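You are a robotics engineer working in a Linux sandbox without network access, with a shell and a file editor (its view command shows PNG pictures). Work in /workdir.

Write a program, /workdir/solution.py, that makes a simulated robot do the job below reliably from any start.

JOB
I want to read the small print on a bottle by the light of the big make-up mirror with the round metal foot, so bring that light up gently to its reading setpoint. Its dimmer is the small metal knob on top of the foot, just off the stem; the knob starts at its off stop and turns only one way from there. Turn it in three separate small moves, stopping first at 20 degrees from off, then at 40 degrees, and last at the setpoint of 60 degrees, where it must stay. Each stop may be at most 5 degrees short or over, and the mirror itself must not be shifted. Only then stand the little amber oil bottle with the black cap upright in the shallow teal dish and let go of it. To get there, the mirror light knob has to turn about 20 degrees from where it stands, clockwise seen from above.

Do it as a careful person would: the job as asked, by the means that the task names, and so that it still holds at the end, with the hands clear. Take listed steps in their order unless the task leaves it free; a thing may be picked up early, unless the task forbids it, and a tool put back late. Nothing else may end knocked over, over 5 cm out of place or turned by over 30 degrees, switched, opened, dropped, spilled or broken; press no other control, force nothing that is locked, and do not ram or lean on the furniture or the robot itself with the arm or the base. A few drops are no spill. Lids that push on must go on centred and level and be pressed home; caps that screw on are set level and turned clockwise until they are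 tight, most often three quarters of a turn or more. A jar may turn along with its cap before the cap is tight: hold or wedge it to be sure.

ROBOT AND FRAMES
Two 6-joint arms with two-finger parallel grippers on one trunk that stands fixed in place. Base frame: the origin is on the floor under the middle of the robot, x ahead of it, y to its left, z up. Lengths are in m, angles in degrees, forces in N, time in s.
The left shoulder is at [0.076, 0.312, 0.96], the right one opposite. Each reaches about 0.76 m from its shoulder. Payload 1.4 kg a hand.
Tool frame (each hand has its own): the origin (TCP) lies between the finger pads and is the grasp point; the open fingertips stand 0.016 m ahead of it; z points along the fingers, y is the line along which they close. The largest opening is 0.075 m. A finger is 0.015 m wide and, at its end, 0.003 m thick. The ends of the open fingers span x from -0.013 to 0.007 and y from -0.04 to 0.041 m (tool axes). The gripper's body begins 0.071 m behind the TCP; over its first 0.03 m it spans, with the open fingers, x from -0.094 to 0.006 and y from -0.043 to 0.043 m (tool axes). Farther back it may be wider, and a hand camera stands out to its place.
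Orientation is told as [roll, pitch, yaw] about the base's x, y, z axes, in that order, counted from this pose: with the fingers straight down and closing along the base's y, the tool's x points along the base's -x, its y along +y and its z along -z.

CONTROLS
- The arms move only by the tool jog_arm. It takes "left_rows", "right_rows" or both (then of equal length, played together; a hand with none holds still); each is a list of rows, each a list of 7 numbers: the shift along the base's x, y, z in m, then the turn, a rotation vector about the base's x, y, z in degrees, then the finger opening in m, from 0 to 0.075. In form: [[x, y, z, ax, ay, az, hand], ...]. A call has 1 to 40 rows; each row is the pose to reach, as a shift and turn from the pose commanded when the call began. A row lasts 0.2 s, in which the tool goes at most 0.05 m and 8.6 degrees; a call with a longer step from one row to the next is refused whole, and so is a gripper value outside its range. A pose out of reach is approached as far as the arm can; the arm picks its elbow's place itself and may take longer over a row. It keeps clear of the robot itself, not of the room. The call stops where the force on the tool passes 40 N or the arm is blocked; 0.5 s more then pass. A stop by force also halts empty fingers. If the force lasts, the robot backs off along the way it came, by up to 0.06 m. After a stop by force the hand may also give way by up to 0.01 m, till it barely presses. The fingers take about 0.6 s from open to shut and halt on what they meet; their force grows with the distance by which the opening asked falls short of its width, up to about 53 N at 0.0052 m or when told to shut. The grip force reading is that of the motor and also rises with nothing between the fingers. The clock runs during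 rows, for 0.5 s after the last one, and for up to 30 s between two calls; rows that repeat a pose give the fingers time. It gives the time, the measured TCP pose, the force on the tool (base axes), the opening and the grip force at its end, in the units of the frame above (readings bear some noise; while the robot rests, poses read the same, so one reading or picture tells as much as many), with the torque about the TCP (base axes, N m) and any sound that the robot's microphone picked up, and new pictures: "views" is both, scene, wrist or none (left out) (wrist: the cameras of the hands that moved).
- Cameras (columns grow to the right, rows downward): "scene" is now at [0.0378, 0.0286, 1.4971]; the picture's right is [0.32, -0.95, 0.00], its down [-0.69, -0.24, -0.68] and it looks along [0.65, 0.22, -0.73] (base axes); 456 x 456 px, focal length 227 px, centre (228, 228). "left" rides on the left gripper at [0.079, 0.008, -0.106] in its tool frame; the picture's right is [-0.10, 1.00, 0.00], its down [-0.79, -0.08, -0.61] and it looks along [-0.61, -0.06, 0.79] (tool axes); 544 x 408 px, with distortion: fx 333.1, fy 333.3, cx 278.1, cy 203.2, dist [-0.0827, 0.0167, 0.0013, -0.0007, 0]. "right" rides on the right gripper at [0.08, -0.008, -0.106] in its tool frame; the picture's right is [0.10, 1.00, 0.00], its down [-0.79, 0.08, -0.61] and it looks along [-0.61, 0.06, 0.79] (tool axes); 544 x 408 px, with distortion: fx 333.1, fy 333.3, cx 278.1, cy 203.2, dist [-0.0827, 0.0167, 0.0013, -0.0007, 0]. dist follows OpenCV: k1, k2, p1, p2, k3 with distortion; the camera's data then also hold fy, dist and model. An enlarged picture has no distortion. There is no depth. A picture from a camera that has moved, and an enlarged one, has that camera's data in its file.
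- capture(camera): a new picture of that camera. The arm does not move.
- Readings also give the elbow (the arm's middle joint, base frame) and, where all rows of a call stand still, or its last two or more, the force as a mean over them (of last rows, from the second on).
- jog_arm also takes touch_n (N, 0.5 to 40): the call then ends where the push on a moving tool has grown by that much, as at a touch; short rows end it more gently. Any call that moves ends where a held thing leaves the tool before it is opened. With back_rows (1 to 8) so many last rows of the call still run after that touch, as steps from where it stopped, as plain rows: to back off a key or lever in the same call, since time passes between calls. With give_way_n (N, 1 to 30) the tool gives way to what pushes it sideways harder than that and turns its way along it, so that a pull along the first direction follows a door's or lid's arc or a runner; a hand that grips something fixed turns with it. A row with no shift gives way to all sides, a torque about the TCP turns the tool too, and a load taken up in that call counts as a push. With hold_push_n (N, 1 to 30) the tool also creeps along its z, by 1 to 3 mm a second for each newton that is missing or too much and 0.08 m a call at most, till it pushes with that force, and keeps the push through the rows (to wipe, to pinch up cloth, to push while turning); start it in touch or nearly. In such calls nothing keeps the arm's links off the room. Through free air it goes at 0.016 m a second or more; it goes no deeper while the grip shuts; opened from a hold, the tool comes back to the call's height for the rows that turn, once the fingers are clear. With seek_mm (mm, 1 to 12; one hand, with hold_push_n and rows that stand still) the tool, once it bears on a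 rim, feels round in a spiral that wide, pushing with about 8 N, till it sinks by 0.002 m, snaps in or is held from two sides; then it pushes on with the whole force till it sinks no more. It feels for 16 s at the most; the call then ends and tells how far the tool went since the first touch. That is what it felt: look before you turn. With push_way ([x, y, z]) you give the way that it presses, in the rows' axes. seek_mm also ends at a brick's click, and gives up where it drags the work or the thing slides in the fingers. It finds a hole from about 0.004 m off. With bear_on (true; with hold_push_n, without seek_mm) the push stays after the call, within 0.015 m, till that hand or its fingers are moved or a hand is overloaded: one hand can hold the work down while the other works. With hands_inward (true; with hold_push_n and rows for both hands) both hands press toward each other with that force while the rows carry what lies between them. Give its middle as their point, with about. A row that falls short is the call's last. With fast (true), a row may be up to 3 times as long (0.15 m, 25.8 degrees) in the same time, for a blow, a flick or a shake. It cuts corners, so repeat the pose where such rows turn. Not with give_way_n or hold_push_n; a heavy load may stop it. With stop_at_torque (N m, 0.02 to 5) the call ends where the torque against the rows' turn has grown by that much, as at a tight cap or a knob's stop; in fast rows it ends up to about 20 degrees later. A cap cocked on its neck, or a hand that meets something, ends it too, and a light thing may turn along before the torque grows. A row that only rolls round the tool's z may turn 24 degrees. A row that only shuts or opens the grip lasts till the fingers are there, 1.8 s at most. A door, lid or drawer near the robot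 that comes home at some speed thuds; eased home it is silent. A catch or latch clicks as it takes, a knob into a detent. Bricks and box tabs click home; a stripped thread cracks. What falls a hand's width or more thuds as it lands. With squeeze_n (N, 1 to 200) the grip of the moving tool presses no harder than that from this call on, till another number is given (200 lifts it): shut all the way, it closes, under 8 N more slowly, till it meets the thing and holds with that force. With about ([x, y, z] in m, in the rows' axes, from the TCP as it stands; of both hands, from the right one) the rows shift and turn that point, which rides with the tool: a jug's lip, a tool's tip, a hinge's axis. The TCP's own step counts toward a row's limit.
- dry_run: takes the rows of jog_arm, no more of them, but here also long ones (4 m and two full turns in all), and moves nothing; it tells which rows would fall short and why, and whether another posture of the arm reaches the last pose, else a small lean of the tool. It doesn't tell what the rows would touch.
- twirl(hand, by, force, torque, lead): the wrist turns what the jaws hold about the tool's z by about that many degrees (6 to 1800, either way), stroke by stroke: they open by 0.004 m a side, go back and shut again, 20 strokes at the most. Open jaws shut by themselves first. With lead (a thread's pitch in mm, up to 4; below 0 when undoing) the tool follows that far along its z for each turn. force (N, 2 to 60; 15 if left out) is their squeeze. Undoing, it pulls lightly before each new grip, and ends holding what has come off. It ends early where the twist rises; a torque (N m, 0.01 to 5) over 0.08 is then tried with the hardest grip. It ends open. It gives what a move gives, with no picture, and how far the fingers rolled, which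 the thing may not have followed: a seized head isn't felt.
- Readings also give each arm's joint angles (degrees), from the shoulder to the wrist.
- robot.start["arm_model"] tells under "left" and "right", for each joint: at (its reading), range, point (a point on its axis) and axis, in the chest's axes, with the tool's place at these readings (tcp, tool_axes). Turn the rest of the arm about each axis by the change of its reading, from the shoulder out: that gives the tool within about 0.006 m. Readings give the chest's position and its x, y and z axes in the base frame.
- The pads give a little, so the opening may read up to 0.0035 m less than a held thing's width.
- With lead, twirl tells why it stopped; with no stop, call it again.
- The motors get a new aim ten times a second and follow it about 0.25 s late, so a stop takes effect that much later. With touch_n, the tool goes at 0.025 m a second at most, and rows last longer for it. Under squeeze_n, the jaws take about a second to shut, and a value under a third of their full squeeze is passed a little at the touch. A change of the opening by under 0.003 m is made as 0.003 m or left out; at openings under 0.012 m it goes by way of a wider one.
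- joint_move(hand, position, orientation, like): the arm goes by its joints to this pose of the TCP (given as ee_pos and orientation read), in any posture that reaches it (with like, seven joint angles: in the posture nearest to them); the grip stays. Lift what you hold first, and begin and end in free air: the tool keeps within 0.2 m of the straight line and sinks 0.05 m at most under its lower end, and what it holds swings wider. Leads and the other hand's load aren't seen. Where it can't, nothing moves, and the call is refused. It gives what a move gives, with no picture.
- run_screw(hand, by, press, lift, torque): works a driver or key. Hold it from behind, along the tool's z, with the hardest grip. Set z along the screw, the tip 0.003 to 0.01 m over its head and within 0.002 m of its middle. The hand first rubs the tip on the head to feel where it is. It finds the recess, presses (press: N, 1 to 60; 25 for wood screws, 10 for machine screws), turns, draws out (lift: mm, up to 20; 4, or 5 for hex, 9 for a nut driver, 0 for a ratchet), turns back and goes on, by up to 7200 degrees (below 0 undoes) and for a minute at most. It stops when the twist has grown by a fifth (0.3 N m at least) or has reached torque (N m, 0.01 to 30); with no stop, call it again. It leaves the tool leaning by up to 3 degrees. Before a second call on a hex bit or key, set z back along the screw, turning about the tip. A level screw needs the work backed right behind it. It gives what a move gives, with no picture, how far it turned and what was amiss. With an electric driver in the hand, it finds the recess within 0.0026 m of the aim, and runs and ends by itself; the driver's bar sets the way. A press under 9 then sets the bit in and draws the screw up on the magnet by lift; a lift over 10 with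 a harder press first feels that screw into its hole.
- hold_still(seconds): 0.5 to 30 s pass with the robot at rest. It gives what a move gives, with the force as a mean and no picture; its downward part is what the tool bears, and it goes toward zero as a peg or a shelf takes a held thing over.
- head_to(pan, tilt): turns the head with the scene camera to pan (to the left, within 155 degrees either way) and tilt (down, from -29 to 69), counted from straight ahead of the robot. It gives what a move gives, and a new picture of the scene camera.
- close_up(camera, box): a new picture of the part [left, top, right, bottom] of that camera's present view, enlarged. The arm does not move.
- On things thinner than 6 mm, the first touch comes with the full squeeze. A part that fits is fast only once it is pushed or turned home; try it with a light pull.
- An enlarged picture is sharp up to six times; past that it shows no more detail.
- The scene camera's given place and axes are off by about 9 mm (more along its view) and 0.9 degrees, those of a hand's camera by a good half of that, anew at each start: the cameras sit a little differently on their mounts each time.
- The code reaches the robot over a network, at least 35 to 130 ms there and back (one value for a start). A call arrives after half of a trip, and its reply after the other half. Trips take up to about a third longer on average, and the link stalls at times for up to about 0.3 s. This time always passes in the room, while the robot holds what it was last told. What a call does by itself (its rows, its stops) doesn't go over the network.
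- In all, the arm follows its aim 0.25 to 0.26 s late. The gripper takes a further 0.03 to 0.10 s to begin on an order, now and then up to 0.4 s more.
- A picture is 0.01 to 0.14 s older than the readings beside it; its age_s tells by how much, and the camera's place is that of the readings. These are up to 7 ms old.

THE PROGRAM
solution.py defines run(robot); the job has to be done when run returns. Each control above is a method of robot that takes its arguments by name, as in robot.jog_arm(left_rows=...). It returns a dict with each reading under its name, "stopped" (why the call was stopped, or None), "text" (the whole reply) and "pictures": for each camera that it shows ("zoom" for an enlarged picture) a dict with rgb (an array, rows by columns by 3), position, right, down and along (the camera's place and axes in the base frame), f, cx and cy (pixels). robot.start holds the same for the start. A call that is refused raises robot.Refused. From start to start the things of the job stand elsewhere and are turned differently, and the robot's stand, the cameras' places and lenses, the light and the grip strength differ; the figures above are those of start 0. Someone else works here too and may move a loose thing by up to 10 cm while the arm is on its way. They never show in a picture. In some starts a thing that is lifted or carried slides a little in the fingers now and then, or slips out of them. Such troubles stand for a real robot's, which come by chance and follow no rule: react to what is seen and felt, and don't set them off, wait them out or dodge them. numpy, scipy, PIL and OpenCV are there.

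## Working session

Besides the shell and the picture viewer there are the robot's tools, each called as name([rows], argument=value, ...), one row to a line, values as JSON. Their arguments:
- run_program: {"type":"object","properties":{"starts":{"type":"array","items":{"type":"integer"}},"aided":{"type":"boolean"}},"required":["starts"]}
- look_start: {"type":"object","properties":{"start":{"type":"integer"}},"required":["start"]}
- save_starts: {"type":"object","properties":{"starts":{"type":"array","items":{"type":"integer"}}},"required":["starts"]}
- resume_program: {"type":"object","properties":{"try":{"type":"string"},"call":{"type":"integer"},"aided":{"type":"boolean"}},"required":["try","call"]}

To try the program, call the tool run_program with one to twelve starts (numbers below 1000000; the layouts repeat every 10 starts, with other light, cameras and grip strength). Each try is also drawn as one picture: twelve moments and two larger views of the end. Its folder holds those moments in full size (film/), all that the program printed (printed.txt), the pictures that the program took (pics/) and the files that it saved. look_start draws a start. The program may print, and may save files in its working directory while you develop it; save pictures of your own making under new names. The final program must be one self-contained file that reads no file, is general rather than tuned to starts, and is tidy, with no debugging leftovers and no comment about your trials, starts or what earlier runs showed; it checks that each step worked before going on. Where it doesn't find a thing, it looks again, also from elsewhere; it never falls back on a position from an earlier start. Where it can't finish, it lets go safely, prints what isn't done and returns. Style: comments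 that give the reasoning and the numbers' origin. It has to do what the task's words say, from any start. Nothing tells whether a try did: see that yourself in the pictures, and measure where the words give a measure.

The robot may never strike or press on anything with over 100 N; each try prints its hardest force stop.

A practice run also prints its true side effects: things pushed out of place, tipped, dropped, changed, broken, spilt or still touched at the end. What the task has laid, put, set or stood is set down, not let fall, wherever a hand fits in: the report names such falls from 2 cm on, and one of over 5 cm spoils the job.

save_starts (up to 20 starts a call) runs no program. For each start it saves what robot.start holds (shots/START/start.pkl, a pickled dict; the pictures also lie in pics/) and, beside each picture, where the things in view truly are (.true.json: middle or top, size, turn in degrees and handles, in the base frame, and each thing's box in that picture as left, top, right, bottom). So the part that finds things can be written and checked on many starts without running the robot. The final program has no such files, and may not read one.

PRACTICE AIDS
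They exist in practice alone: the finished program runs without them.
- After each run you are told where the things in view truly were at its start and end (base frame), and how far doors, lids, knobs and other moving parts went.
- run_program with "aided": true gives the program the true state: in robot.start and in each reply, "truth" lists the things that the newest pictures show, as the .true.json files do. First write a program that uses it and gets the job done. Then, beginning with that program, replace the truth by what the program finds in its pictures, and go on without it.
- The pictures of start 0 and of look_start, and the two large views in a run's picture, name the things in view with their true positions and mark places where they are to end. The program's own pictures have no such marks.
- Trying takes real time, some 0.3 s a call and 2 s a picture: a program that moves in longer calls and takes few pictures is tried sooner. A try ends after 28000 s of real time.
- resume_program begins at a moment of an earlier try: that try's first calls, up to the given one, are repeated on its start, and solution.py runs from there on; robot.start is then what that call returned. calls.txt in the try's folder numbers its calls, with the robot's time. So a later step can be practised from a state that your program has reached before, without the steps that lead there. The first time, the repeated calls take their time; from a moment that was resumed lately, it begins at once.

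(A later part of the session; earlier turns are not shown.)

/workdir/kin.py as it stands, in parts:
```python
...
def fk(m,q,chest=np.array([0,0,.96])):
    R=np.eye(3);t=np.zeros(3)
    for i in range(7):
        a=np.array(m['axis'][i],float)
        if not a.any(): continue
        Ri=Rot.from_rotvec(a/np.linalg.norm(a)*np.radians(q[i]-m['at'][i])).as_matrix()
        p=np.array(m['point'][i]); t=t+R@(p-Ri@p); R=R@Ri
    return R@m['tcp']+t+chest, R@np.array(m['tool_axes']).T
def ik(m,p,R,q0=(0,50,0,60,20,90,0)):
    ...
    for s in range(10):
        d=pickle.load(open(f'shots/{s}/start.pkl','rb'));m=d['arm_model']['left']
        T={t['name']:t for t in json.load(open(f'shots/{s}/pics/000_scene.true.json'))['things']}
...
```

run_program(starts=[0], aided=true)

```text
start 0: the program ran to its end; ended at 114 s after 82 calls; force stops 0; side effects: none; picture: runs/004_start0/film.png
truly, at the start (base frame, m): oil dropper bottle middle [0.381, 0.109, 0.94], turned -83.0 degrees; ring dish middle [0.481, 0.136, 0.909], turned -64.0 degrees; white face cloth middle [0.471, 0.362, 0.907], its own corners [[0.339, 0.254, 0.905], [0.343, 0.258, 0.91], [0.637, 0.327, 0.908], [0.633, 0.33, 0.903]], 50% lying open; main cupboard inner door middle [0.388, -0.246, 0.592], turned to 0.0 degrees (shut 0.0, open 100.0); lid middle [0.381, 0.109, 0.974], turned -83.0 degrees; basin plug middle [0.55, 0.567, 0.751], turned -83.0 degrees; main cupboard outer door middle [0.431, -0.611, 0.592], turned to 0.0 degrees (shut 0.0, open 92.0); corner cupboard inner door middle [0.301, 0.495, 0.592], turned to 0.0 degrees (shut 0.0, open 100.0)
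truly, at the end (base frame, m): mirror light knob middle [0.671, 0.388, 0.955], turned to 0.0 degrees (shut 0.0, open 90.0); oil dropper bottle middle [0.381, 0.109, 0.94], turned -83.0 degrees; ring dish middle [0.481, 0.136, 0.909], turned -64.0 degrees; lighted make-up mirror middle [0.719, 0.38, 1.096], turned -89.0 degrees; white face cloth middle [0.471, 0.362, 0.907], its own corners [[0.339, 0.254, 0.905], [0.343, 0.258, 0.91], [0.637, 0.327, 0.908], [0.633, 0.33, 0.903]], 50% lying open; flosser button middle [0.74, 0.517, 1.039], slid to -0.0 (shut 0.0, open 0.002); power flosser middle [0.753, 0.522, 1.036], turned -71.0 degrees; flosser base cord middle [0.814, 0.372, 0.999]; flosser base middle [0.753, 0.522, 0.912], turned -83.0 degrees; mirror cord middle [0.806, 0.277, 1.041]; toothpaste tube middle [0.685, 0.619, 0.912], turned 95.0 degrees; main cupboard inner door middle [0.388, -0.246, 0.592], turned to 0.0 degrees (shut 0.0, open 100.0); hand soap bottle middle [0.742, 0.647, 0.982], turned -63.0 degrees; basin plug middle [0.55, 0.567, 0.751], turned -83.0 degrees; lighted mirror head middle [0.719, 0.38, 1.282], turned to 29.6 degrees (shut -10.0, open 32.0); toothpaste cap middle [0.68, 0.679, 0.912], turned 95.0 degrees
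truly, parts that move: main cupboard inner door turns from 0 (shut) to 100 (open) degrees: 0 at the start, 0 to 0 on the way, 0 at the end; main cupboard outer door turns from 0 (shut) to 92 (open) degrees: 0 at the start, 0 to 0 on the way, 0 at the end; corner cupboard inner door turns from 0 (shut) to 100 (open) degrees: 0 at the start, 0 to 0 on the way, 0 at the end; mirror light knob turns from 0 (shut) to 90 (open) degrees: 0 at the start, 0 to 0 on the way, 0 at the end; flosser button slides from 0 (shut) to 2 (open) mm: -0 at the start, -0 to -0 on the way, -0 at the end; top vanity drawer slides from 0 (shut) to 380 (open) mm: 0 at the start, 0 to 0 on the way, 0 at the end; lighted mirror head turns from -10 (shut) to 32 (open) degrees: 29.6 at the start, 29.6 to 29.6 on the way, 29.6 at the end; soap pump slides from 0 (shut) to 12 (open) mm: -0 at the start, -0 to -0 on the way, -0 at the end
1] [-2.8, -1.2, -0.4]
n 6.0 [-1.   5.2  1.4] [ 0.2 -0.2  0.2] [-1.5, -0.8, -0.7]
n 7.0 [-0.9  5.9  1.3] [ 0.1 -0.2  0.2] [-3.5, -1.7, -1.2]
n 8.0 [-0.9  6.2  1.3] [ 0.1 -0.2  0.2] [-1.9, -1.1, 0.2]
n 7.0 [-0.9  6.2  1.3] [ 0.1 -0.2  0.2] [-2.7, -1.6, -0.7]
n 6.0 [-1.   5.9  1.3] [ 0.1 -0.2  0.2] [-3.0, -0.3, -1.2]
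n 5.0 [-0.8  5.5  1.2] [ 0.1 -0.2  0.2] [-3.2, -1.0, -0.2]
n 4.0 [-1.   4.3  1.5] [ 0.1 -0.2  0.1] [-1.4, -0.1, -0.8]
n 3.0 [-1.   3.9  1.5] [ 0.1 -0.2 -0. ] [-2.5, 0.7, -0.6]
n 2.0 [-1.   3.8  1.2] [ 0.1 -0.2 -0. ] [-1.3, -0.5, -0.2]
n 1.0 [-1.   3.1  1.2] [ 0.1 -0.2 -0. ] [-1.7, -0.1, -0.5]
n 0.0 [-1.   2.3  1.1] [ 0.2 -0.2 -0. ] [-2.4, -0.4, -1.6]
n -1.0 [-1.3  1.8  1.2] [ 0.2 -0.2 -0.1] [-1.5, 0.0, -0.5]
n -2.0 [-1.2  0.2  1.1] [ 0.3 -0.2 -0.3] [-1.0, 0.5, -0.6]
n -3.0 [-1.1 -0.   1.1] [ 0.3 -0.2 -0.2] [-2.7, 0.1, -0.6]
n -4.0 [-1.1 -1.6  1. ] [ 0.3 -0.2 -0.3] [-2.8, 1.4, -0.9]
n -3.0 [-1.  -1.5  1. ] [ 0.3 -0.2 -0.3] [-2.2, -0.7, -0.6]
n -2.0 [-1.  -1.   1.3] [ 0.3 -0.2 -0.2] [-1.3, 0.8, -0.1]
n -1.0 [-1.  -0.6  1.3] [ 0.3 -0.2 -0.2] [-1.9, 0.4, -1.1]
n 0.0 [-1.   0.6  1.1] [ 0.3 -0.2 -0.1] [-2.1, -0.1, -1.3]
d 1.0 [-0.6  0.7  1.6] [ 0.3 -0.2 -0.1] [-4.5, -0.8, -2.3]
d 2.0 [-0.3  0.1  1.3] [ 0.3 -0.2 -0.1] [-5.2, -0.9, -1.7]
d 3.0 [1.  0.5 1.6] [ 0.3 -0.3 -0.1] [-4.8, -0.7, -1.3]
d 4.0 [2.9 0.5 1.9] [ 0.3 -0.4 -0.1] [-5.0, -0.8, -1.5]
d 5.0 [4.6 0.3 2. ] [ 0.3 -0.4 -0.1] [-5.3, 0.0, -2.0]
d 6.0 [5.2 0.4 2.4] [ 0.3 -0.4 -0.1] [-5.4, -1.1, -1.5]
d 7.0 [5.2 0.4 2.4] [ 0.3 -0.4 -0.1] [-4.9, 0.3, -1.7]
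d 8.0 [7.  0.1 1.6] [ 0.3 -0.3 -0.1] [-4.9, -0.5, -0.9]
d 7.0 [6.9 0.1 1.6] [ 0.3 -0.3 -0.1] [-2.5, 0.2, -0.5]
d 6.0 [6.8 0.1 1.6] [ 0.3 -0.4 -0.1] [-0.4, 0.4, -0.3]
d 5.0 [6.7 0.4 1.6] [ 0.3 -0.4 -0.1] [1.9, 0.7, 0.4]
d 4.0 [6.1 0.3 0.4] [ 0.3 -0.2 -0.1] [4.1, 0.4, 0.8]
d 3.0 [ 4.6  0.7 -2.5] [ 0.3  0.2 -0.1] [4.3, -0.3, 1.3]
d 2.0 [ 4.6  0.7 -2.5] [ 0.3  0.2 -0.1] [4.7, 0.7, 0.8]
d 1.0 [ 3.2  0.7 -3.7] [ 0.2  0.4 -0.1] [4.1, -0.1, 0.9]
d 0.0 [ 2.3  0.5 -4. ] [ 0.2  0.4 -0.1] [5.2, 0.7, 1.8]
d -1.0 [ 0.9  0.6 -4.5] [ 0.2  0.6 -0.1] [5.7, 0.9, 0.6]
d -2.0 [-1.1  0.1 -5. ] [ 0.2  0.7 -0.1] [4.4, -0.2, 1.7]
d -3.0 [-2.3  0.3 -5. ] [ 0.2  0.7 -0.1] [5.5, 1.2, 0.2]
d -4.0 [-3.3  0.4 -5.2] [ 0.2  0.8 -0.1] [5.4, -0.1, 1.6]
d -3.0 [-3.2  0.3 -5.2] [ 0.2  0.8 -0.1] [3.8, -0.2, 0.1]
d -2.0 [-3.2  0.4 -5.2] [ 0.2  0.8 -0.1] [1.3, 0.3, 0.2]
d -1.0 [-3.2  0.6 -5.2] [ 0.2  0.8 -0.1] [-0.3, -0.1, -1.9]
d 0.0 [-2.9  0.3 -4.9] [ 0.2  0.8 -0.1] [-2.8, -0.4, -2.2]
```

```bash
cd /workdir; cut -c1-900 $(ls -d runs/* | tail -1)/printed.txt | head -75
```

```text
left hand would fall short: row 1 (row 1: joint 4 at its end (1 is at the shoulder); short by 0.041 m and 0.0 degrees; no clear posture reaches the last pose from here; it does with the tool turned by [11.0, -11.0, 0.0] degrees about the base axes)
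clock: 2.3
left_ee_pos: [0.2347, 0.4601, 1.0352]
left_orientation: [0.0, 0.4, 0.4]
left_wrist_force: [0.1, -0.1, 0.0]
left_ft_torque: [0.04, 0.04, 0.02]
left_gripper_width: 0.0751
left_gripper_force: 0.0
left_joint angles: [-36.1, 1.2, 0.0, 90.9, 88.2, 90.3, -35.7]
left_elbow: [0.0809, 0.3151, 1.224 ... ist_force: [0.1, 0.5, 0.5]
right_ft_torque: [-0.01, 0.01, -0.01]
right_gripper_width: 0.0751
right_gripper_force: 0.0
right_joint angles: [-0.3, 7.9, 0.0, 118.4, 53.5, 90.3, -0.3]
right_elbow: [0.116, -0.3, 1.2209]
left joints allow a turn about the tool's z of: [10.0, 0.0]
chest position: [0.0, 0.0, 0.96]
chest axes: [[1.0, 0.0, 0.0], [0.0, 1.0, 0.0], [0.0, 0.0, 1.0]]
head pan, tilt: [23.9, 35.1] ['stopped', 'text', 'clock', 'left_ee_pos', 'left_orientation', 'left_wrist_force', 'left_ft_torque', 'left_gripper_width', 'left_gripper_force', 'left_joint angles', 'left_elbow', 'left hand out of reach, approached as far as the arm can', 'right_ee_pos', 'right_orientation', 'right_wrist_force', 'right_ft_torque', 'right_gripper_width', 'right_gripper_force', 'right_joint angles', 'right_elbow', "left joints allow a turn about the tool's z of", 'chest position', 'chest axes', 'head pan, tilt', 'truth', 'pictures']
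 t 4.0 pos [0.3506 0.4028 1.0503] err mm [0.6 2.8 0.3] rerr [0.  0.5 0. ] F [2.4, 2.4, 2.8] T [-0.05, 0.05, -0.1] w 0.0751 0.1 q [-20.6, -3.1, 0.0, 92.2, 66.8, 85.0, -11.3]
 t 6.4 pos [0.5865 0.3782 0.9838] err mm [-5.3  1.6 -1.2] rerr [ 0.1  0.9 -0.1] F [-2.3, -1.1, 0.5] T [-0.03, 0.12, 0.05] w 0.0352 0.0 q [-8.5, 21.2, 0.0, 93.0, 11.8, 89.9, -0.4]
   settle [-4.8  1.5 -0.5]
   settle [-4.8  1.5 -0.5]
   settle [-4.8  1.5 -0.5]
   settle [-4.8  1.5 -0.5]
z 2.0 [-3.8  2.2  0.8] [ 0.1  0.6 -0.1] [-3.6, -0.7, -1.5]
z 4.0 [-2.6  2.   3.3] [ 0.2  0.2 -0.1] [-3.4, 0.5, -1.7]
z 6.0 [-1.6  2.1  6. ] [ 0.2 -0.1 -0.1] [-3.4, -0.6, -1.1]
z 8.0 [-0.7  1.8  7.7] [ 0.2 -0.1 -0.1] [-3.7, 0.1, -2.3]
z 10.0 [-1.9  1.8  6.9] [ 0.2  0.1 -0.1] [-3.3, -0.9, -1.7]
z 12.0 [-0.9  2.2  9.4] [ 0.2  0.  -0.1] [-2.5, -0.1, -2.1]
z 14.0 [-1.4  1.7 10. ] [ 0.2  0.2 -0.1] [-2.3, 0.6, -2.0]
z 16.0 [-1.9  1.8 10.1] [ 0.2  0.4 -0.1] [-3.3, 0.4, -2.0]
z 14.0 [-1.9  1.7 10. ] [ 0.2  0.4 -0.1] [-3.5, -0.2, -1.5]
z 12.0 [-1.9  1.7 10. ] [ 0.2  0.4 -0.1] [-1.1, 1.4, -0.3]
z 10.0 [-1.7  1.8 10.2] [ 0.2  0.3 -0.1] [-0.4, 1.0, 0.7]
z 8.0 [-0.5  1.8 11.3] [ 0.2  0.  -0.1] [0.7, -0.1, 2.1]
z 6.0 [-0.6  1.9  9.5] [ 0.2 -0.1 -0.1] [1.3, 0.7, 1.2]
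z 4.0 [-0.3  2.   8.8] [ 0.3 -0.3 -0.1] [0.3, -1.0, 1.3]
z 2.0 [0.  1.6 8.5] [ 0.3 -0.4 -0.2] [0.5, -0.3, 2.6]
z 0.0 [-0.9  1.8  5.2] [ 0.3 -0.3 -0.2] [0.2, 1.5, 2.2]
z -2.0 [-0.7  1.9  4.8] [ 0.3 -0.4 -0.2] [-0.1, 0.6, 2.2]
z -4.0 [-0.2  2.   3.3] [ 0.3 -0.5 -0.2] [0.9, -0.2, 2.7]
z -6.0 [-1.3  1.9  0.4] [ 0.3 -0.4 -0.2] [-0.5, -0.4, 0.7]
z -8.0 [-0.4  2.  -0.3] [ 0.3 -0.5 -0.2] [-0.4, 0.8, 0.6]
z -6.0 [-0.5  1.9 -0.3] [ 0.3 -0.5 -0.2] [-1.6, 0.1, 0.4]
z -4.0 [-0.5  1.9 -0.3] [ 0.3 -0.5 -0.2] [-3.6, 0.3, -0.6]
z -2.0 [-1.3  1.7 -1.1] [ 0.3 -0.3 -0.2] [-4.8, -0.6, -1.9]
z 0.0 [-1.4  1.4  0.2] [ 0.2 -0.1 -0.2] [-4.7, -0.3, -1.8]
n 1.0 [-1.4  1.8  0.2] [ 0.2 -0.1 -0.1] [-5.0, 0.3, -1.4]
n 2.0 [-1.3  2.3  0. ] [ 0.2 -0.1 -0.1] [-4.0, 0.1, -2.0]
n 3.0 [-0.9  3.2  1.3] [ 0.3 -0.2  0. ] [-4.1, -1.8, -0.6]
n 4.0 [-0.8  3.6  1.3] [ 0.3 -0.2  0. ] [-2.4, -2.2, -1.5]
n 5.0 [-1.1  4.6  1.4] [ 0.2 -0.2  0.1] [-2.8, -1.2, -0.4]
n 6.0 [-1.   5.2  1.4] [ 0.2 -0.2  0.2] [-1.5, -0.8, -0.7]
n 7.0 [-0.9  5.9  1.3] [ 0.1 -0.2  0.2] [-3.5, -1.7, -1.2]
n 8.0 [-0.9  6.2  1.3] [ 0.1 -0.2  0.2] [-1.9, -1.1, 0.2]
n 7.0 [-0.9  6.2  1.3] [ 0.1 -0.2  0.2] [-2.7, -1.6, -0.7]
n 6.0 [-1.   5.9  1.3] [ 0.1 -0.2  0.2] [-3.0, -0.3, -1.2]
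n 5.0 [-0.8  5.5  1.2] [ 0.1 -0.2  0.2] [-3.2, -1.0, -0.2]
n 4.0 [-1.   4.3  1.5] [ 0.1 -0.2  0.1] [-1.4, -0.1, -0.8]
n 3.0 [-1.   3.9  1.5] [ 0.1 -0.2 -0. ] [-2.5, 0.7, -0.6]
n 2.0 [-1.   3.8  1.2] [ 0.1 -0.2 -0. ] [-1.3, -0.5, -0.2]
n 1.0 [-1.   3.1  1.2] [ 0.1 -0.2 -0. ] [-1.7, -0.1, -0.5]
n 0.0 [-1.   2.3  1.1] [ 0.2 -0.2 -0. ] [-2.4, -0.4, -1.6]
n -1.0 [-1.3  1.8  1.2] [ 0.2 -0.2 -0.1] [-1.5, 0.0, -0.5]
n -2.0 [-1.2  0.2  1.1] [ 0.3 -0.2 -0.3] [-1.0, 0.5, -0.6]
n -3.0 [-1.1 -0.   1.1] [ 0.3 -0.2 -0.2] [-2.7, 0.1, -0.6]
n -4.0 [-1.1 -1.6  1. ] [ 0.3 -0.2 -0.3] [-2.8, 1.4, -0.9]
n -3.0 [-1.  -1.5  1. ] [ 0.3 -0.2 -0.3] [-2.2, -0.7, -0.6]
n -2.0 [-1.  -1.   1.3] [ 0.3 -0.2 -0.2] [-1.3, 0.8, -0.1]
n -1.0 [-1.  -0.6  1.3] [ 0.3 -0.2 -0.2] [-1.9, 0.4, -1.1]
n 0.0 [-1.   0.6  1.1] [ 0.3 -0.2 -0.1] [-2.1, -0.1, -1.3]
d 1.0 [-0.6  0.7  1.6] [ 0.3 -0.2 -0.1] [-4.5, -0.8, -2.3]
d 2.0 [-0.3  0.1  1.3] [ 0.3 -0.2 -0.1] [-5.2, -0.9, -1.7]
```

```bash
cd /workdir; cat > base.py <<'EOF'
import json, pickle
import numpy as np, cv2
from scipy.spatial.transform import Rotation as Rot
R0=np.diag([-1.,1,-1]);Z=np.array([0,0,1.])
np.set_printoptions(precision=4,suppress=True,linewidth=200)
LOG=[]
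def log(*a):
    with open('log.txt','a') as f: print(*a,file=f)
def rpy(o): return Rot.from_euler('xyz',o,degrees=True).as_matrix()@R0
def to_rpy(R): return Rot.from_matrix(R@R0).as_euler('xyz',degrees=True)
def hd(a): return np.array([np.cos(np.radians(a)),np.sin(np.radians(a)),0])
def proj(p, X):
    d=np.array(X)-p['position']
    return np.array([p['cx']+p['f']*d@p['right']/(d@p['along']), p['cy']+p['f']*d@p['down']/(d@p['along'])])
J=[0,1,3,4,5,6]
class Arm:
    def __init__(s,robot,side):
        s.robot=robot;s.side=side;s.last=robot.start
        s.p=s.pos();s.R=s.rot();s.g=min(.075,s.last[side+'_gripper_width'])
        m=robot.start['arm_model'][side]
        s.at=np.array(m['at'])[J];s.pt=np.array(m['point'])[J]+robot.start['chest position'];s.ax=np.array(m['axis'])[J]
        s.ax/=np.linalg.norm(s.ax,axis=1)[:,None]
        s.tcp=np.array(m['tcp'])+robot.start['chest position'];s.tR=Rot.from_matrix(np.array(m['tool_axes']).T).as_matrix()
        s.lim=np.array(m['range'])[J];s.lim[2,0]=15
    def fk(s,q,jac=False):
        R=np.eye(3);t=np.zeros(3);A=[];P=[]
        for a,p,d in zip(s.ax,s.pt,np.radians(q-s.at)):
            A.append(R@a);P.append(R@p+t)
            Ri=cv2.Rodrigues(a*d)[0];t=t+R@(p-Ri@p);R=R@Ri
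        p=R@s.tcp+t
        if jac: return p,R@s.tR,np.vstack([np.cross(A,p-np.array(P)).T,.3*np.array(A).T])
        return p,R@s.tR
    def ik(s,p,R,q=None):
        q=np.array([0,40,70,20,90,0.]) if q is None else np.array(q,float)
        for i in range(40):
            pp,RR,Jm=s.fk(q,True);e=np.r_[p-pp,.3*cv2.Rodrigues(R@RR.T)[0].ravel()]
            if np.linalg.norm(e)<2e-5: break
            dq=np.degrees(np.linalg.solve(Jm.T@Jm+1e-5*np.eye(6),Jm.T@e))
            q=np.clip(q+dq*min(1,20/np.abs(dq).max()),s.lim[:,0],s.lim[:,1])
        return q,np.linalg.norm(e)
    def pos(s): return np.array(s.last[s.side+'_ee_pos'])
    def rot(s): return rpy(s.last[s.side+'_orientation'])
    def q(s): return s.ik(s.pos(),s.rot(),np.array(s.last[s.side+'_joint angles'])[J])[0]
    def rows(s,poses,**kw):
        rows=[[*map(float,p-s.p),*map(float,Rot.from_matrix(R@s.R.T).as_rotvec(degrees=True)),float(g)] for p,R,g in poses]
        s.last=s.robot.jog_arm(**{s.side+'_rows':rows},**kw)
        if s.last['stopped'] or any('out of reach' in k for k in s.last):
            log('STOP',s.last['stopped'],[(k,v) for k,v in s.last.items() if 'reach' in k]);s.p=s.pos();s.R=s.rot()
        else: s.p,s.R=np.array(poses[-1][0]),poses[-1][1]
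        s.g=poses[-1][2]
        return s.last
    def move(s,p=None,R=None,g=None,step=.03,ang=6,hold=0,**kw):
        p=s.p if p is None else np.array(p,float);R=s.R if R is None else R;g=s.g if g is None else g
        rv=Rot.from_matrix(R@s.R.T).as_rotvec()
        n=int(min(40-hold,max(1,np.ceil(np.linalg.norm(p-s.p)/step),np.ceil(np.degrees(np.linalg.norm(rv))/ang))))
        poses=[(s.p+(p-s.p)*t,Rot.from_rotvec(rv*t).as_matrix()@s.R,g) for t in list(np.arange(1,n+1)/n)+[1]*hold]
        q0=s.q()
        r=s.rows(poses,**kw)
        q=s.q();log('   lag',np.sign(s.ik(s.p,s.R,q)[0]-q0).astype(int),(s.ik(s.p,s.R,q)[0]-q).round(2),(q-q0).round(1))
        return r
    def rep(s,tag=''):
        l=s.last;k=s.side
        log(tag,'t',l['clock'],'pos',s.pos(),'err mm',((s.pos()-s.p)*1000).round(1),'rpy',l[k+'_orientation'],'F',l[k+'_wrist_force'],'T',l[k+'_ft_torque'],'w',l[k+'_gripper_width'],l[k+'_gripper_force'])
def zoom(robot,cam,pic,X,h,dv=0):
    u=proj(pic,X)+[0,dv];H,W=pic['rgb'].shape[:2];hy=h*H/W
    u=np.clip(u,[h,hy],[W-h,H-hy])
    return robot.close_up(camera=cam,box=[float(u[0]-h),float(u[1]-hy),float(u[0]+h),float(u[1]+hy)])
def truth(r,name):
    for t in r.get('truth',[]):
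        if t['name']==name: return t
def get_knob(robot):
    r=robot.head_to(pan=24,tilt=35);p=r['pictures']['scene']
    r=zoom(robot,'scene',p,[.7,.37,.93],70)
    return np.array(truth(r,'mirror light knob')['centre']),p
EOF
cat > e3.py <<'EOF'
def run(robot):
    D={}
    K,sp=get_knob(robot);D['K']=K
    r=zoom(robot,'scene',sp,K+[.04,0,-.02],38);D['sz']=r['pictures']['zoom'];D['sp']=sp
    a=Arm(robot,'left')
    az=np.degrees(np.arctan2(K[1]-.3,K[0]-.06))
    if a.p[2]<1: a.move([a.p[0],a.p[1],1.02])
    a.move([.38,.36,1.05],rpy([0,-25,az]));a.rep()
    D['v']=[]
    for pit,dy,back,up in ((25,0,.19,.07),(45,0,.11,.03),(55,12,.06,.025),(55,-12,.06,.025)):
        R=rpy([0,-pit,az+dy])
        r=a.move(K-back*hd(az+dy)+[0,0,up],R,views='wrist',hold=3);a.rep(f'p{pit}')
        p=r['pictures']['left']
        z=zoom(robot,'left',p,K,90,-20)
        D['v'].append((p,z['pictures']['zoom'],a.pos(),a.rot()))
        for t in r['truth']+z['truth']:
            if 'mirror' in t['name']: D[t['name']]=t
    pickle.dump(D,open('d.pkl','wb'))
EOF
cat base.py e3.py > solution.py
```

```text
(no output)
```

run_program(starts=[0,2,8], aided=true)

```text
start 0: the program ran to its end; ended at 12 s after 12 calls; force stops 0; side effects: none; picture: runs/005_start0/film.png
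truly, at the start (base frame, m): oil dropper bottle middle [0.381, 0.109, 0.94], turned -83.0 degrees; ring dish middle [0.481, 0.136, 0.909], turned -64.0 degrees; white face cloth middle [0.471, 0.362, 0.907], its own corners [[0.339, 0.254, 0.905], [0.343, 0.258, 0.91], [0.637, 0.327, 0.908], [0.633, 0.33, 0.903]], 50% lying open; main cupboard inner door middle [0.388, -0.246, 0.592], turned to 0.0 degrees (shut 0.0, open 100.0); lid middle [0.381, 0.109, 0.974], turned -83.0 degrees; basin plug middle [0.55, 0.567, 0.751], turned -83.0 degrees; main cupboard outer door middle [0.431, -0.611, 0.592], turned to 0.0 degrees (shut 0.0, open 92.0); corner cupboard inner door middle [0.301, 0.495, 0.592], turned to 0.0 degrees (shut 0.0, open 100.0)
truly, at the end (base frame, m): mirror light knob middle [0.671, 0.388, 0.955], turned to 0.0 degrees (shut 0.0, open 90.0); oil dropper bottle middle [0.381, 0.109, 0.94], turned -83.0 degrees; ring dish middle [0.481, 0.136, 0.909], turned -64.0 degrees; lighted make-up mirror middle [0.719, 0.38, 1.096], turned -89.0 degrees; white face cloth middle [0.471, 0.362, 0.907], its own corners [[0.339, 0.254, 0.905], [0.343, 0.258, 0.91], [0.637, 0.327, 0.908], [0.633, 0.33, 0.903]], 50% lying open; flosser button middle [0.74, 0.517, 1.039], slid to -0.0 (shut 0.0, open 0.002); power flosser middle [0.753, 0.522, 1.036], turned -71.0 degrees; flosser base cord middle [0.814, 0.372, 0.999]; flosser base middle [0.753, 0.522, 0.912], turned -83.0 degrees; mirror cord middle [0.806, 0.277, 1.041]; toothpaste tube middle [0.685, 0.619, 0.912], turned 95.0 degrees; hand soap bottle middle [0.742, 0.647, 0.982], turned -63.0 degrees; soap pump middle [0.74, 0.648, 1.095], slid to -0.0 (shut 0.0, open 0.012); lighted mirror head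 middle [0.719, 0.38, 1.282], turned to 29.6 degrees (shut -10.0, open 32.0); main cupboard inner door middle [0.388, -0.246, 0.592], turned to 0.0 degrees (shut 0.0, open 100.0); basin plug middle [0.55, 0.567, 0.751], turned -83.0 degrees
truly, parts that move: main cupboard inner door turns from 0 (shut) to 100 (open) degrees: 0 at the start, 0 to 0 on the way, 0 at the end; main cupboard outer door turns from 0 (shut) to 92 (open) degrees: 0 at the start, 0 to 0 on the way, 0 at the end; corner cupboard inner door turns from 0 (shut) to 100 (open) degrees: 0 at the start, 0 to 0 on the way, 0 at the end; mirror light knob turns from 0 (shut) to 90 (open) degrees: 0 at the start, 0 to 0 on the way, 0 at the end; top vanity drawer slides from 0 (shut) to 380 (open) mm: 0 at the start, 0 to 0 on the way, 0 at the end; flosser button slides from 0 (shut) to 2 (open) mm: -0 at the start, -0 to -0 on the way, -0 at the end; lighted mirror head turns from -10 (shut) to 32 (open) degrees: 29.6 at the start, 29.6 to 29.6 on the way, 29.6 at the end; soap pump slides from 0 (shut) to 12 (open) mm: -0 at the start, -0 to -0 on the way, -0 at the end

start 2: the program ran to its end; ended at 13 s after 13 calls; force stops 0; side effects: none; picture: runs/005_start2/film.png
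truly, at the start (base frame, m): oil dropper bottle middle [0.596, 0.085, 0.94], turned -51.0 degrees; ring dish middle [0.689, 0.241, 0.909], turned -62.0 degrees; white face cloth middle [0.538, 0.347, 0.907], its own corners [[0.484, 0.185, 0.905], [0.485, 0.191, 0.91], [0.696, 0.405, 0.908], [0.692, 0.405, 0.903]], 50% lying open; corner cupboard inner door middle [0.323, 0.368, 0.592], turned to 0.0 degrees (shut 0.0, open 100.0); lid middle [0.596, 0.085, 0.974], turned -51.0 degrees; top vanity drawer middle [0.691, 0.186, 0.771], slid to 0.0 (shut 0.0, open 0.38)
truly, at the end (base frame, m): mirror light knob middle [0.694, 0.475, 0.955], turned to 0.0 degrees (shut 0.0, open 90.0); oil dropper bottle middle [0.596, 0.085, 0.94], turned -51.0 degrees; ring dish middle [0.689, 0.241, 0.909], turned -62.0 degrees; lighted make-up mirror middle [0.738, 0.494, 1.096], turned -57.0 degrees; white face cloth middle [0.538, 0.347, 0.907], its own corners [[0.484, 0.185, 0.905], [0.485, 0.191, 0.91], [0.696, 0.405, 0.908], [0.692, 0.405, 0.903]], 50% lying open; flosser button middle [0.682, 0.621, 1.039], slid to -0.0 (shut 0.0, open 0.002); power flosser middle [0.691, 0.632, 1.036], turned -39.0 degrees; flosser base middle [0.691, 0.632, 0.912], turned -51.0 degrees; flosser base cord middle [0.822, 0.538, 0.999]; mirror cord middle [0.867, 0.454, 1.041]; hand soap bottle middle [0.615, 0.733, 0.982], turned -31.0 degrees; basin plug middle [0.495, 0.562, 0.751], turned -51.0 degrees; soap pump middle [0.613, 0.732, 1.095], slid to -0.0 (shut 0.0, open 0.012); lighted mirror head middle [0.738, 0.494, 1.282], turned to 29.6 degrees (shut -10.0, open 32.0); corner tap lever middle [0.53, 0.788, 1.01], turned to -0.0 degrees (shut 0.0, open 24.0); top vanity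 drawer middle [0.691, 0.186, 0.771], slid to 0.0 (shut 0.0, open 0.38)
truly, parts that move: corner cupboard inner door turns from 0 (shut) to 100 (open) degrees: 0 at the start, 0 to 0 on the way, 0 at the end; top vanity drawer slides from 0 (shut) to 380 (open) mm: 0 at the start, 0 to 0 on the way, 0 at the end; mirror light knob turns from 0 (shut) to 90 (open) degrees: 0 at the start, 0 to 0 on the way, 0 at the end; soap pump slides from 0 (shut) to 12 (open) mm: -0 at the start, -0 to -0 on the way, -0 at the end; lighted mirror head turns from -10 (shut) to 32 (open) degrees: 29.6 at the start, 29.6 to 29.6 on the way, 29.6 at the end; corner tap lever turns from 0 (shut) to 24 (open) degrees: -0 at the start, -0 to -0 on the way, -0 at the end; flosser button slides from 0 (shut) to 2 (open) mm: -0 at the start, -0 to -0 on the way, -0 at the end

start 8: the program ran to its end; ended at 14 s after 13 calls; force stops 0; side effects: none; picture: runs/005_start8/film.png
truly, at the start (base frame, m): oil dropper bottle middle [0.399, 0.058, 0.94], turned -97.0 degrees; ring dish middle [0.521, 0.013, 0.909], turned -128.0 degrees; white face cloth middle [0.545, 0.283, 0.907], its own corners [[0.392, 0.209, 0.905], [0.397, 0.212, 0.91], [0.698, 0.21, 0.908], [0.695, 0.213, 0.903]], 50% lying open; lid middle [0.399, 0.058, 0.974], turned -97.0 degrees; main cupboard inner door middle [0.322, -0.289, 0.592], turned to 0.0 degrees (shut 0.0, open 100.0); bandage box middle [0.644, -0.142, 0.951], turned -97.0 degrees; wrapped bandage middle [0.65, -0.142, 0.944], its own corners [[0.609, -0.122, 0.902], [0.606, -0.152, 0.902], [0.677, -0.16, 0.996], [0.68, -0.131, 0.996]], 68% lying open; corner cupboard inner door middle [0.411, 0.452, 0.592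], turned to 0.0 degrees (shut 0.0, open 100.0); top vanity drawer middle [0.537, 0.061, 0.771], slid to 0.0 (shut 0.0, open 0.38); swab jar middle [0.771, -0.333, 0.955], turned -97.0 degrees; white stand mirror middle [0.769, -0.196, 1.054], turned -91.0 degrees; basin plug middle [0.537, -0.641, 0.751], turned -97.0 degrees; swab jar lid middle [0.771, -0.333, 1.026], turned -97.0 degrees; tall pad jar middle [0.767, -0.429, 0.985], turned -97.0 degrees; main tap lever middle [0.722, -0.518, 1.01], turned to -0.0 degrees (shut 0.0, open 24.0); tall pad jar lid middle [0.767, -0.429, 1.081], turned -97.0 degrees
truly, at the end (base frame, m): mirror light knob middle [0.746, 0.261, 0.955], turned to 0.0 degrees (shut 0.0, open 90.0); oil dropper bottle middle [0.399, 0.058, 0.94], turned -97.0 degrees; ring dish middle [0.521, 0.013, 0.909], turned -128.0 degrees; lighted make-up mirror middle [0.79, 0.242, 1.096], turned -102.0 degrees; white face cloth middle [0.545, 0.283, 0.907], its own corners [[0.392, 0.209, 0.905], [0.397, 0.212, 0.91], [0.698, 0.21, 0.908], [0.695, 0.213, 0.903]], 50% lying open; power flosser middle [0.857, 0.372, 1.036], turned -85.0 degrees; flosser base cord middle [0.881, 0.212, 0.999]; flosser base middle [0.857, 0.372, 0.912], turned -97.0 degrees; mirror cord middle [0.851, 0.122, 1.041]; toothpaste tube middle [0.813, 0.482, 0.912], turned 81.0 degrees; hand soap bottle middle [0.876, 0.496, 0.982], turned -77.0 degrees; main cupboard inner door middle [0.322, -0.289, 0.592], turned to 0.0 degrees (shut 0.0, open 100.0); bandage box middle [0.644, -0.142, 0.951], turned -97.0 degrees; basin plug middle [0.67, 0.464, 0.751], turned -97.0 degrees; wrapped bandage middle [0.65, -0.142, 0.944], its own corners [[0.609, -0.122, 0.902],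 [0.606, -0.152, 0.902], [0.677, -0.16, 0.996], [0.68, -0.131, 0.996]], 68% lying open; wrapped bandage middle [0.655, -0.145, 0.949], its own corners [[0.62, -0.125, 0.902], [0.617, -0.155, 0.902], [0.679, -0.163, 1.004], [0.683, -0.133, 1.004]], 60% lying open
truly, parts that move: main cupboard inner door turns from 0 (shut) to 100 (open) degrees: 0 at the start, 0 to 0 on the way, 0 at the end; corner cupboard inner door turns from 0 (shut) to 100 (open) degrees: 0 at the start, 0 to 0 on the way, 0 at the end; top vanity drawer slides from 0 (shut) to 380 (open) mm: 0 at the start, 0 to 0 on the way, 0 at the end; main tap lever turns from 0 (shut) to 24 (open) degrees: -0 at the start, -0 to -0 on the way, -0 at the end; mirror light knob turns from 0 (shut) to 90 (open) degrees: 0 at the start, 0 to 0 on the way, 0 at the end; flosser button slides from 0 (shut) to 2 (open) mm: -0 at the start, -0 to -0 on the way, -0 at the end; soap pump slides from 0 (shut) to 12 (open) mm: -0 at the start, -0 to -0 on the way, -0 at the end
```

```bash
cd /workdir; ls runs/005_start0; grep -h lag runs/005_start*/log.txt; python3 - <<'EOF'
import pickle,numpy as np,cv2
rows=[]
for s in (0,2,8):
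    D=pickle.load(open(f'runs/005_start{s}/d.pkl','rb'))
    if s==0: print({k:v for k,v in D.items() if 'mirror' in k})
    rows.append(np.hstack([cv2.resize(v[1]['rgb'][::-1,::-1,::-1],(464,348),interpolation=cv2.INTER_AREA) for v in D['v']]))
cv2.imwrite('w/a.png',np.vstack(rows))
EOF
```

```text
calls.txt
d.pkl
film
film.png
log.txt
pics
printed.txt
solution.py
   lag [ 1 -1 -1 -1 -1  1] [ 0.25  0.19 -0.6  -0.3   0.3   0.51] [ 25.   -1.5  -0.7 -22.1  -1.7  32.8]
   lag [ 1  1 -1 -1  1  1] [ 0.3   0.64 -0.42 -0.72  0.25  0.54] [  2.6  21.9 -21.3  -0.9   1.2   2.4]
   lag [ 1 -1  1 -1  1  1] [ 0.25  0.31  0.45 -0.26  0.22  0.31] [  0.1  -0.4  17.3 -37.9   0.    0.2]
   lag [ 1  1 -1 -1  1  1] [ 0.25  0.7  -0.6  -0.97  0.37  0.18] [  4.5   5.7  -0.6 -12.6  13.3   9.8]
   lag [-1  1 -1 -1 -1 -1] [-0.09  0.76 -0.85  0.5   0.06 -0.38] [ -8.7  -0.    0.2  -1.5 -26.6 -18.8]
   lag [-1 -1 -1  1 -1 -1] [ 0.07 -0.1  -0.56  0.15 -0.    0.07] [ -0.1  -3.5 -26.8  30.9   0.   -0.1]
   lag [-1 -1 -1 -1  1 -1] [-0.06 -0.56 -0.58 -0.18 -0.12  0.11] [-20.9  -3.6  -1.8 -18.6   1.9  -6.3]
   lag [-1  1 -1  1 -1 -1] [-0.    0.72 -0.63  0.42 -0.23 -0.06] [ -5.4  32.8 -38.7   4.   -2.1  -4.6]
   lag [-1 -1  1 -1 -1 -1] [ 0.03 -0.36  0.61 -0.44  0.14  0.04] [ -0.   -1.7  20.6 -38.2  -0.4  -0.1]
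   lag [ 1  1 -1 -1  1  1] [ 0.13  0.61 -0.34 -0.54  0.26  0.09] [  4.    5.2  -1.8 -12.2  13.1   9.4]
   lag [-1  1 -1 -1 -1 -1] [-0.1   0.49 -0.42  0.16 -0.14 -0.04] [ -8.1   0.1   0.1  -0.7 -25.9 -18.7]
   lag [ 1 -1 -1  1  1  1] [ 0.15 -0.07 -0.98  0.65 -0.    0.05] [ -0.2  -3.5 -26.4  30.3   0.   -0.1]
   lag [-1 -1 -1 -1 -1 -1] [-0.21 -0.56 -0.   -0.46 -0.49 -0.4 ] [-11.3  -3.5  -2.9 -16.8  -5.3 -13. ]
   lag [ 1  1 -1  1  1  1] [ 0.23  2.03 -2.69  1.76  0.12  0.24] [ 14.8  45.3 -60.7  12.5   5.8  13.3]
   lag [ 1 -1  1 -1  1  1] [ 0.16 -0.34 -0.38 -0.48 -0.06  0.15] [  0.1  -6.6  31.6 -42.7   0.2   0.1]
   lag [ 1  1 -1 -1  1  1] [ 0.18  0.6  -0.95 -0.04  0.19  0.22] [  3.9   5.6  -3.6 -11.8  12.7   9.2]
   lag [-1  1 -1 -1 -1 -1] [-0.18  0.92 -0.74  0.92 -0.38 -0.55] [ -7.5  -0.3  -0.2  -1.  -25.4 -17.8]
{'mirror light knob': {'name': 'mirror light knob', 'centre': [0.671, 0.388, 0.955], 'handles': [[0.671, 0.388, 0.956]], 'moves': 'turns', 'axis': [0.0, 0.0, -1.0], 'pivot': [0.671, 0.388, 0.946], 'now': 0.0, 'shut_open': [0.0, 90.0]}, 'lighted make-up mirror': {'name': 'lighted make-up mirror', 'centre': [0.719, 0.38, 1.096], 'size': [0.322, 0.14, 0.392], 'yaw': -89.0, 'tilt': 0, 'foot_top_z': [0.9, 1.292]}, 'mirror cord': {'name': 'mirror cord', 'centre': [0.806, 0.277, 1.041], 'corners': [[0.829, 0.263, 1.226], [0.792, 0.359, 0.911], [0.788, 0.361, 0.912], [0.812, 0.245, 1.012]], 'top_z': 1.228}, 'lighted mirror head': {'name': 'lighted mirror head', 'centre': [0.719, 0.38, 1.282], 'handles': [[0.78, 0.381, 1.391]], 'moves': 'turns', 'axis': [-0.02, 1.0, 0.0], 'pivot': [0.719, 0.38, 1.282], 'now': 29.6, 'shut_open': [-10.0, 32.0]}}
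```

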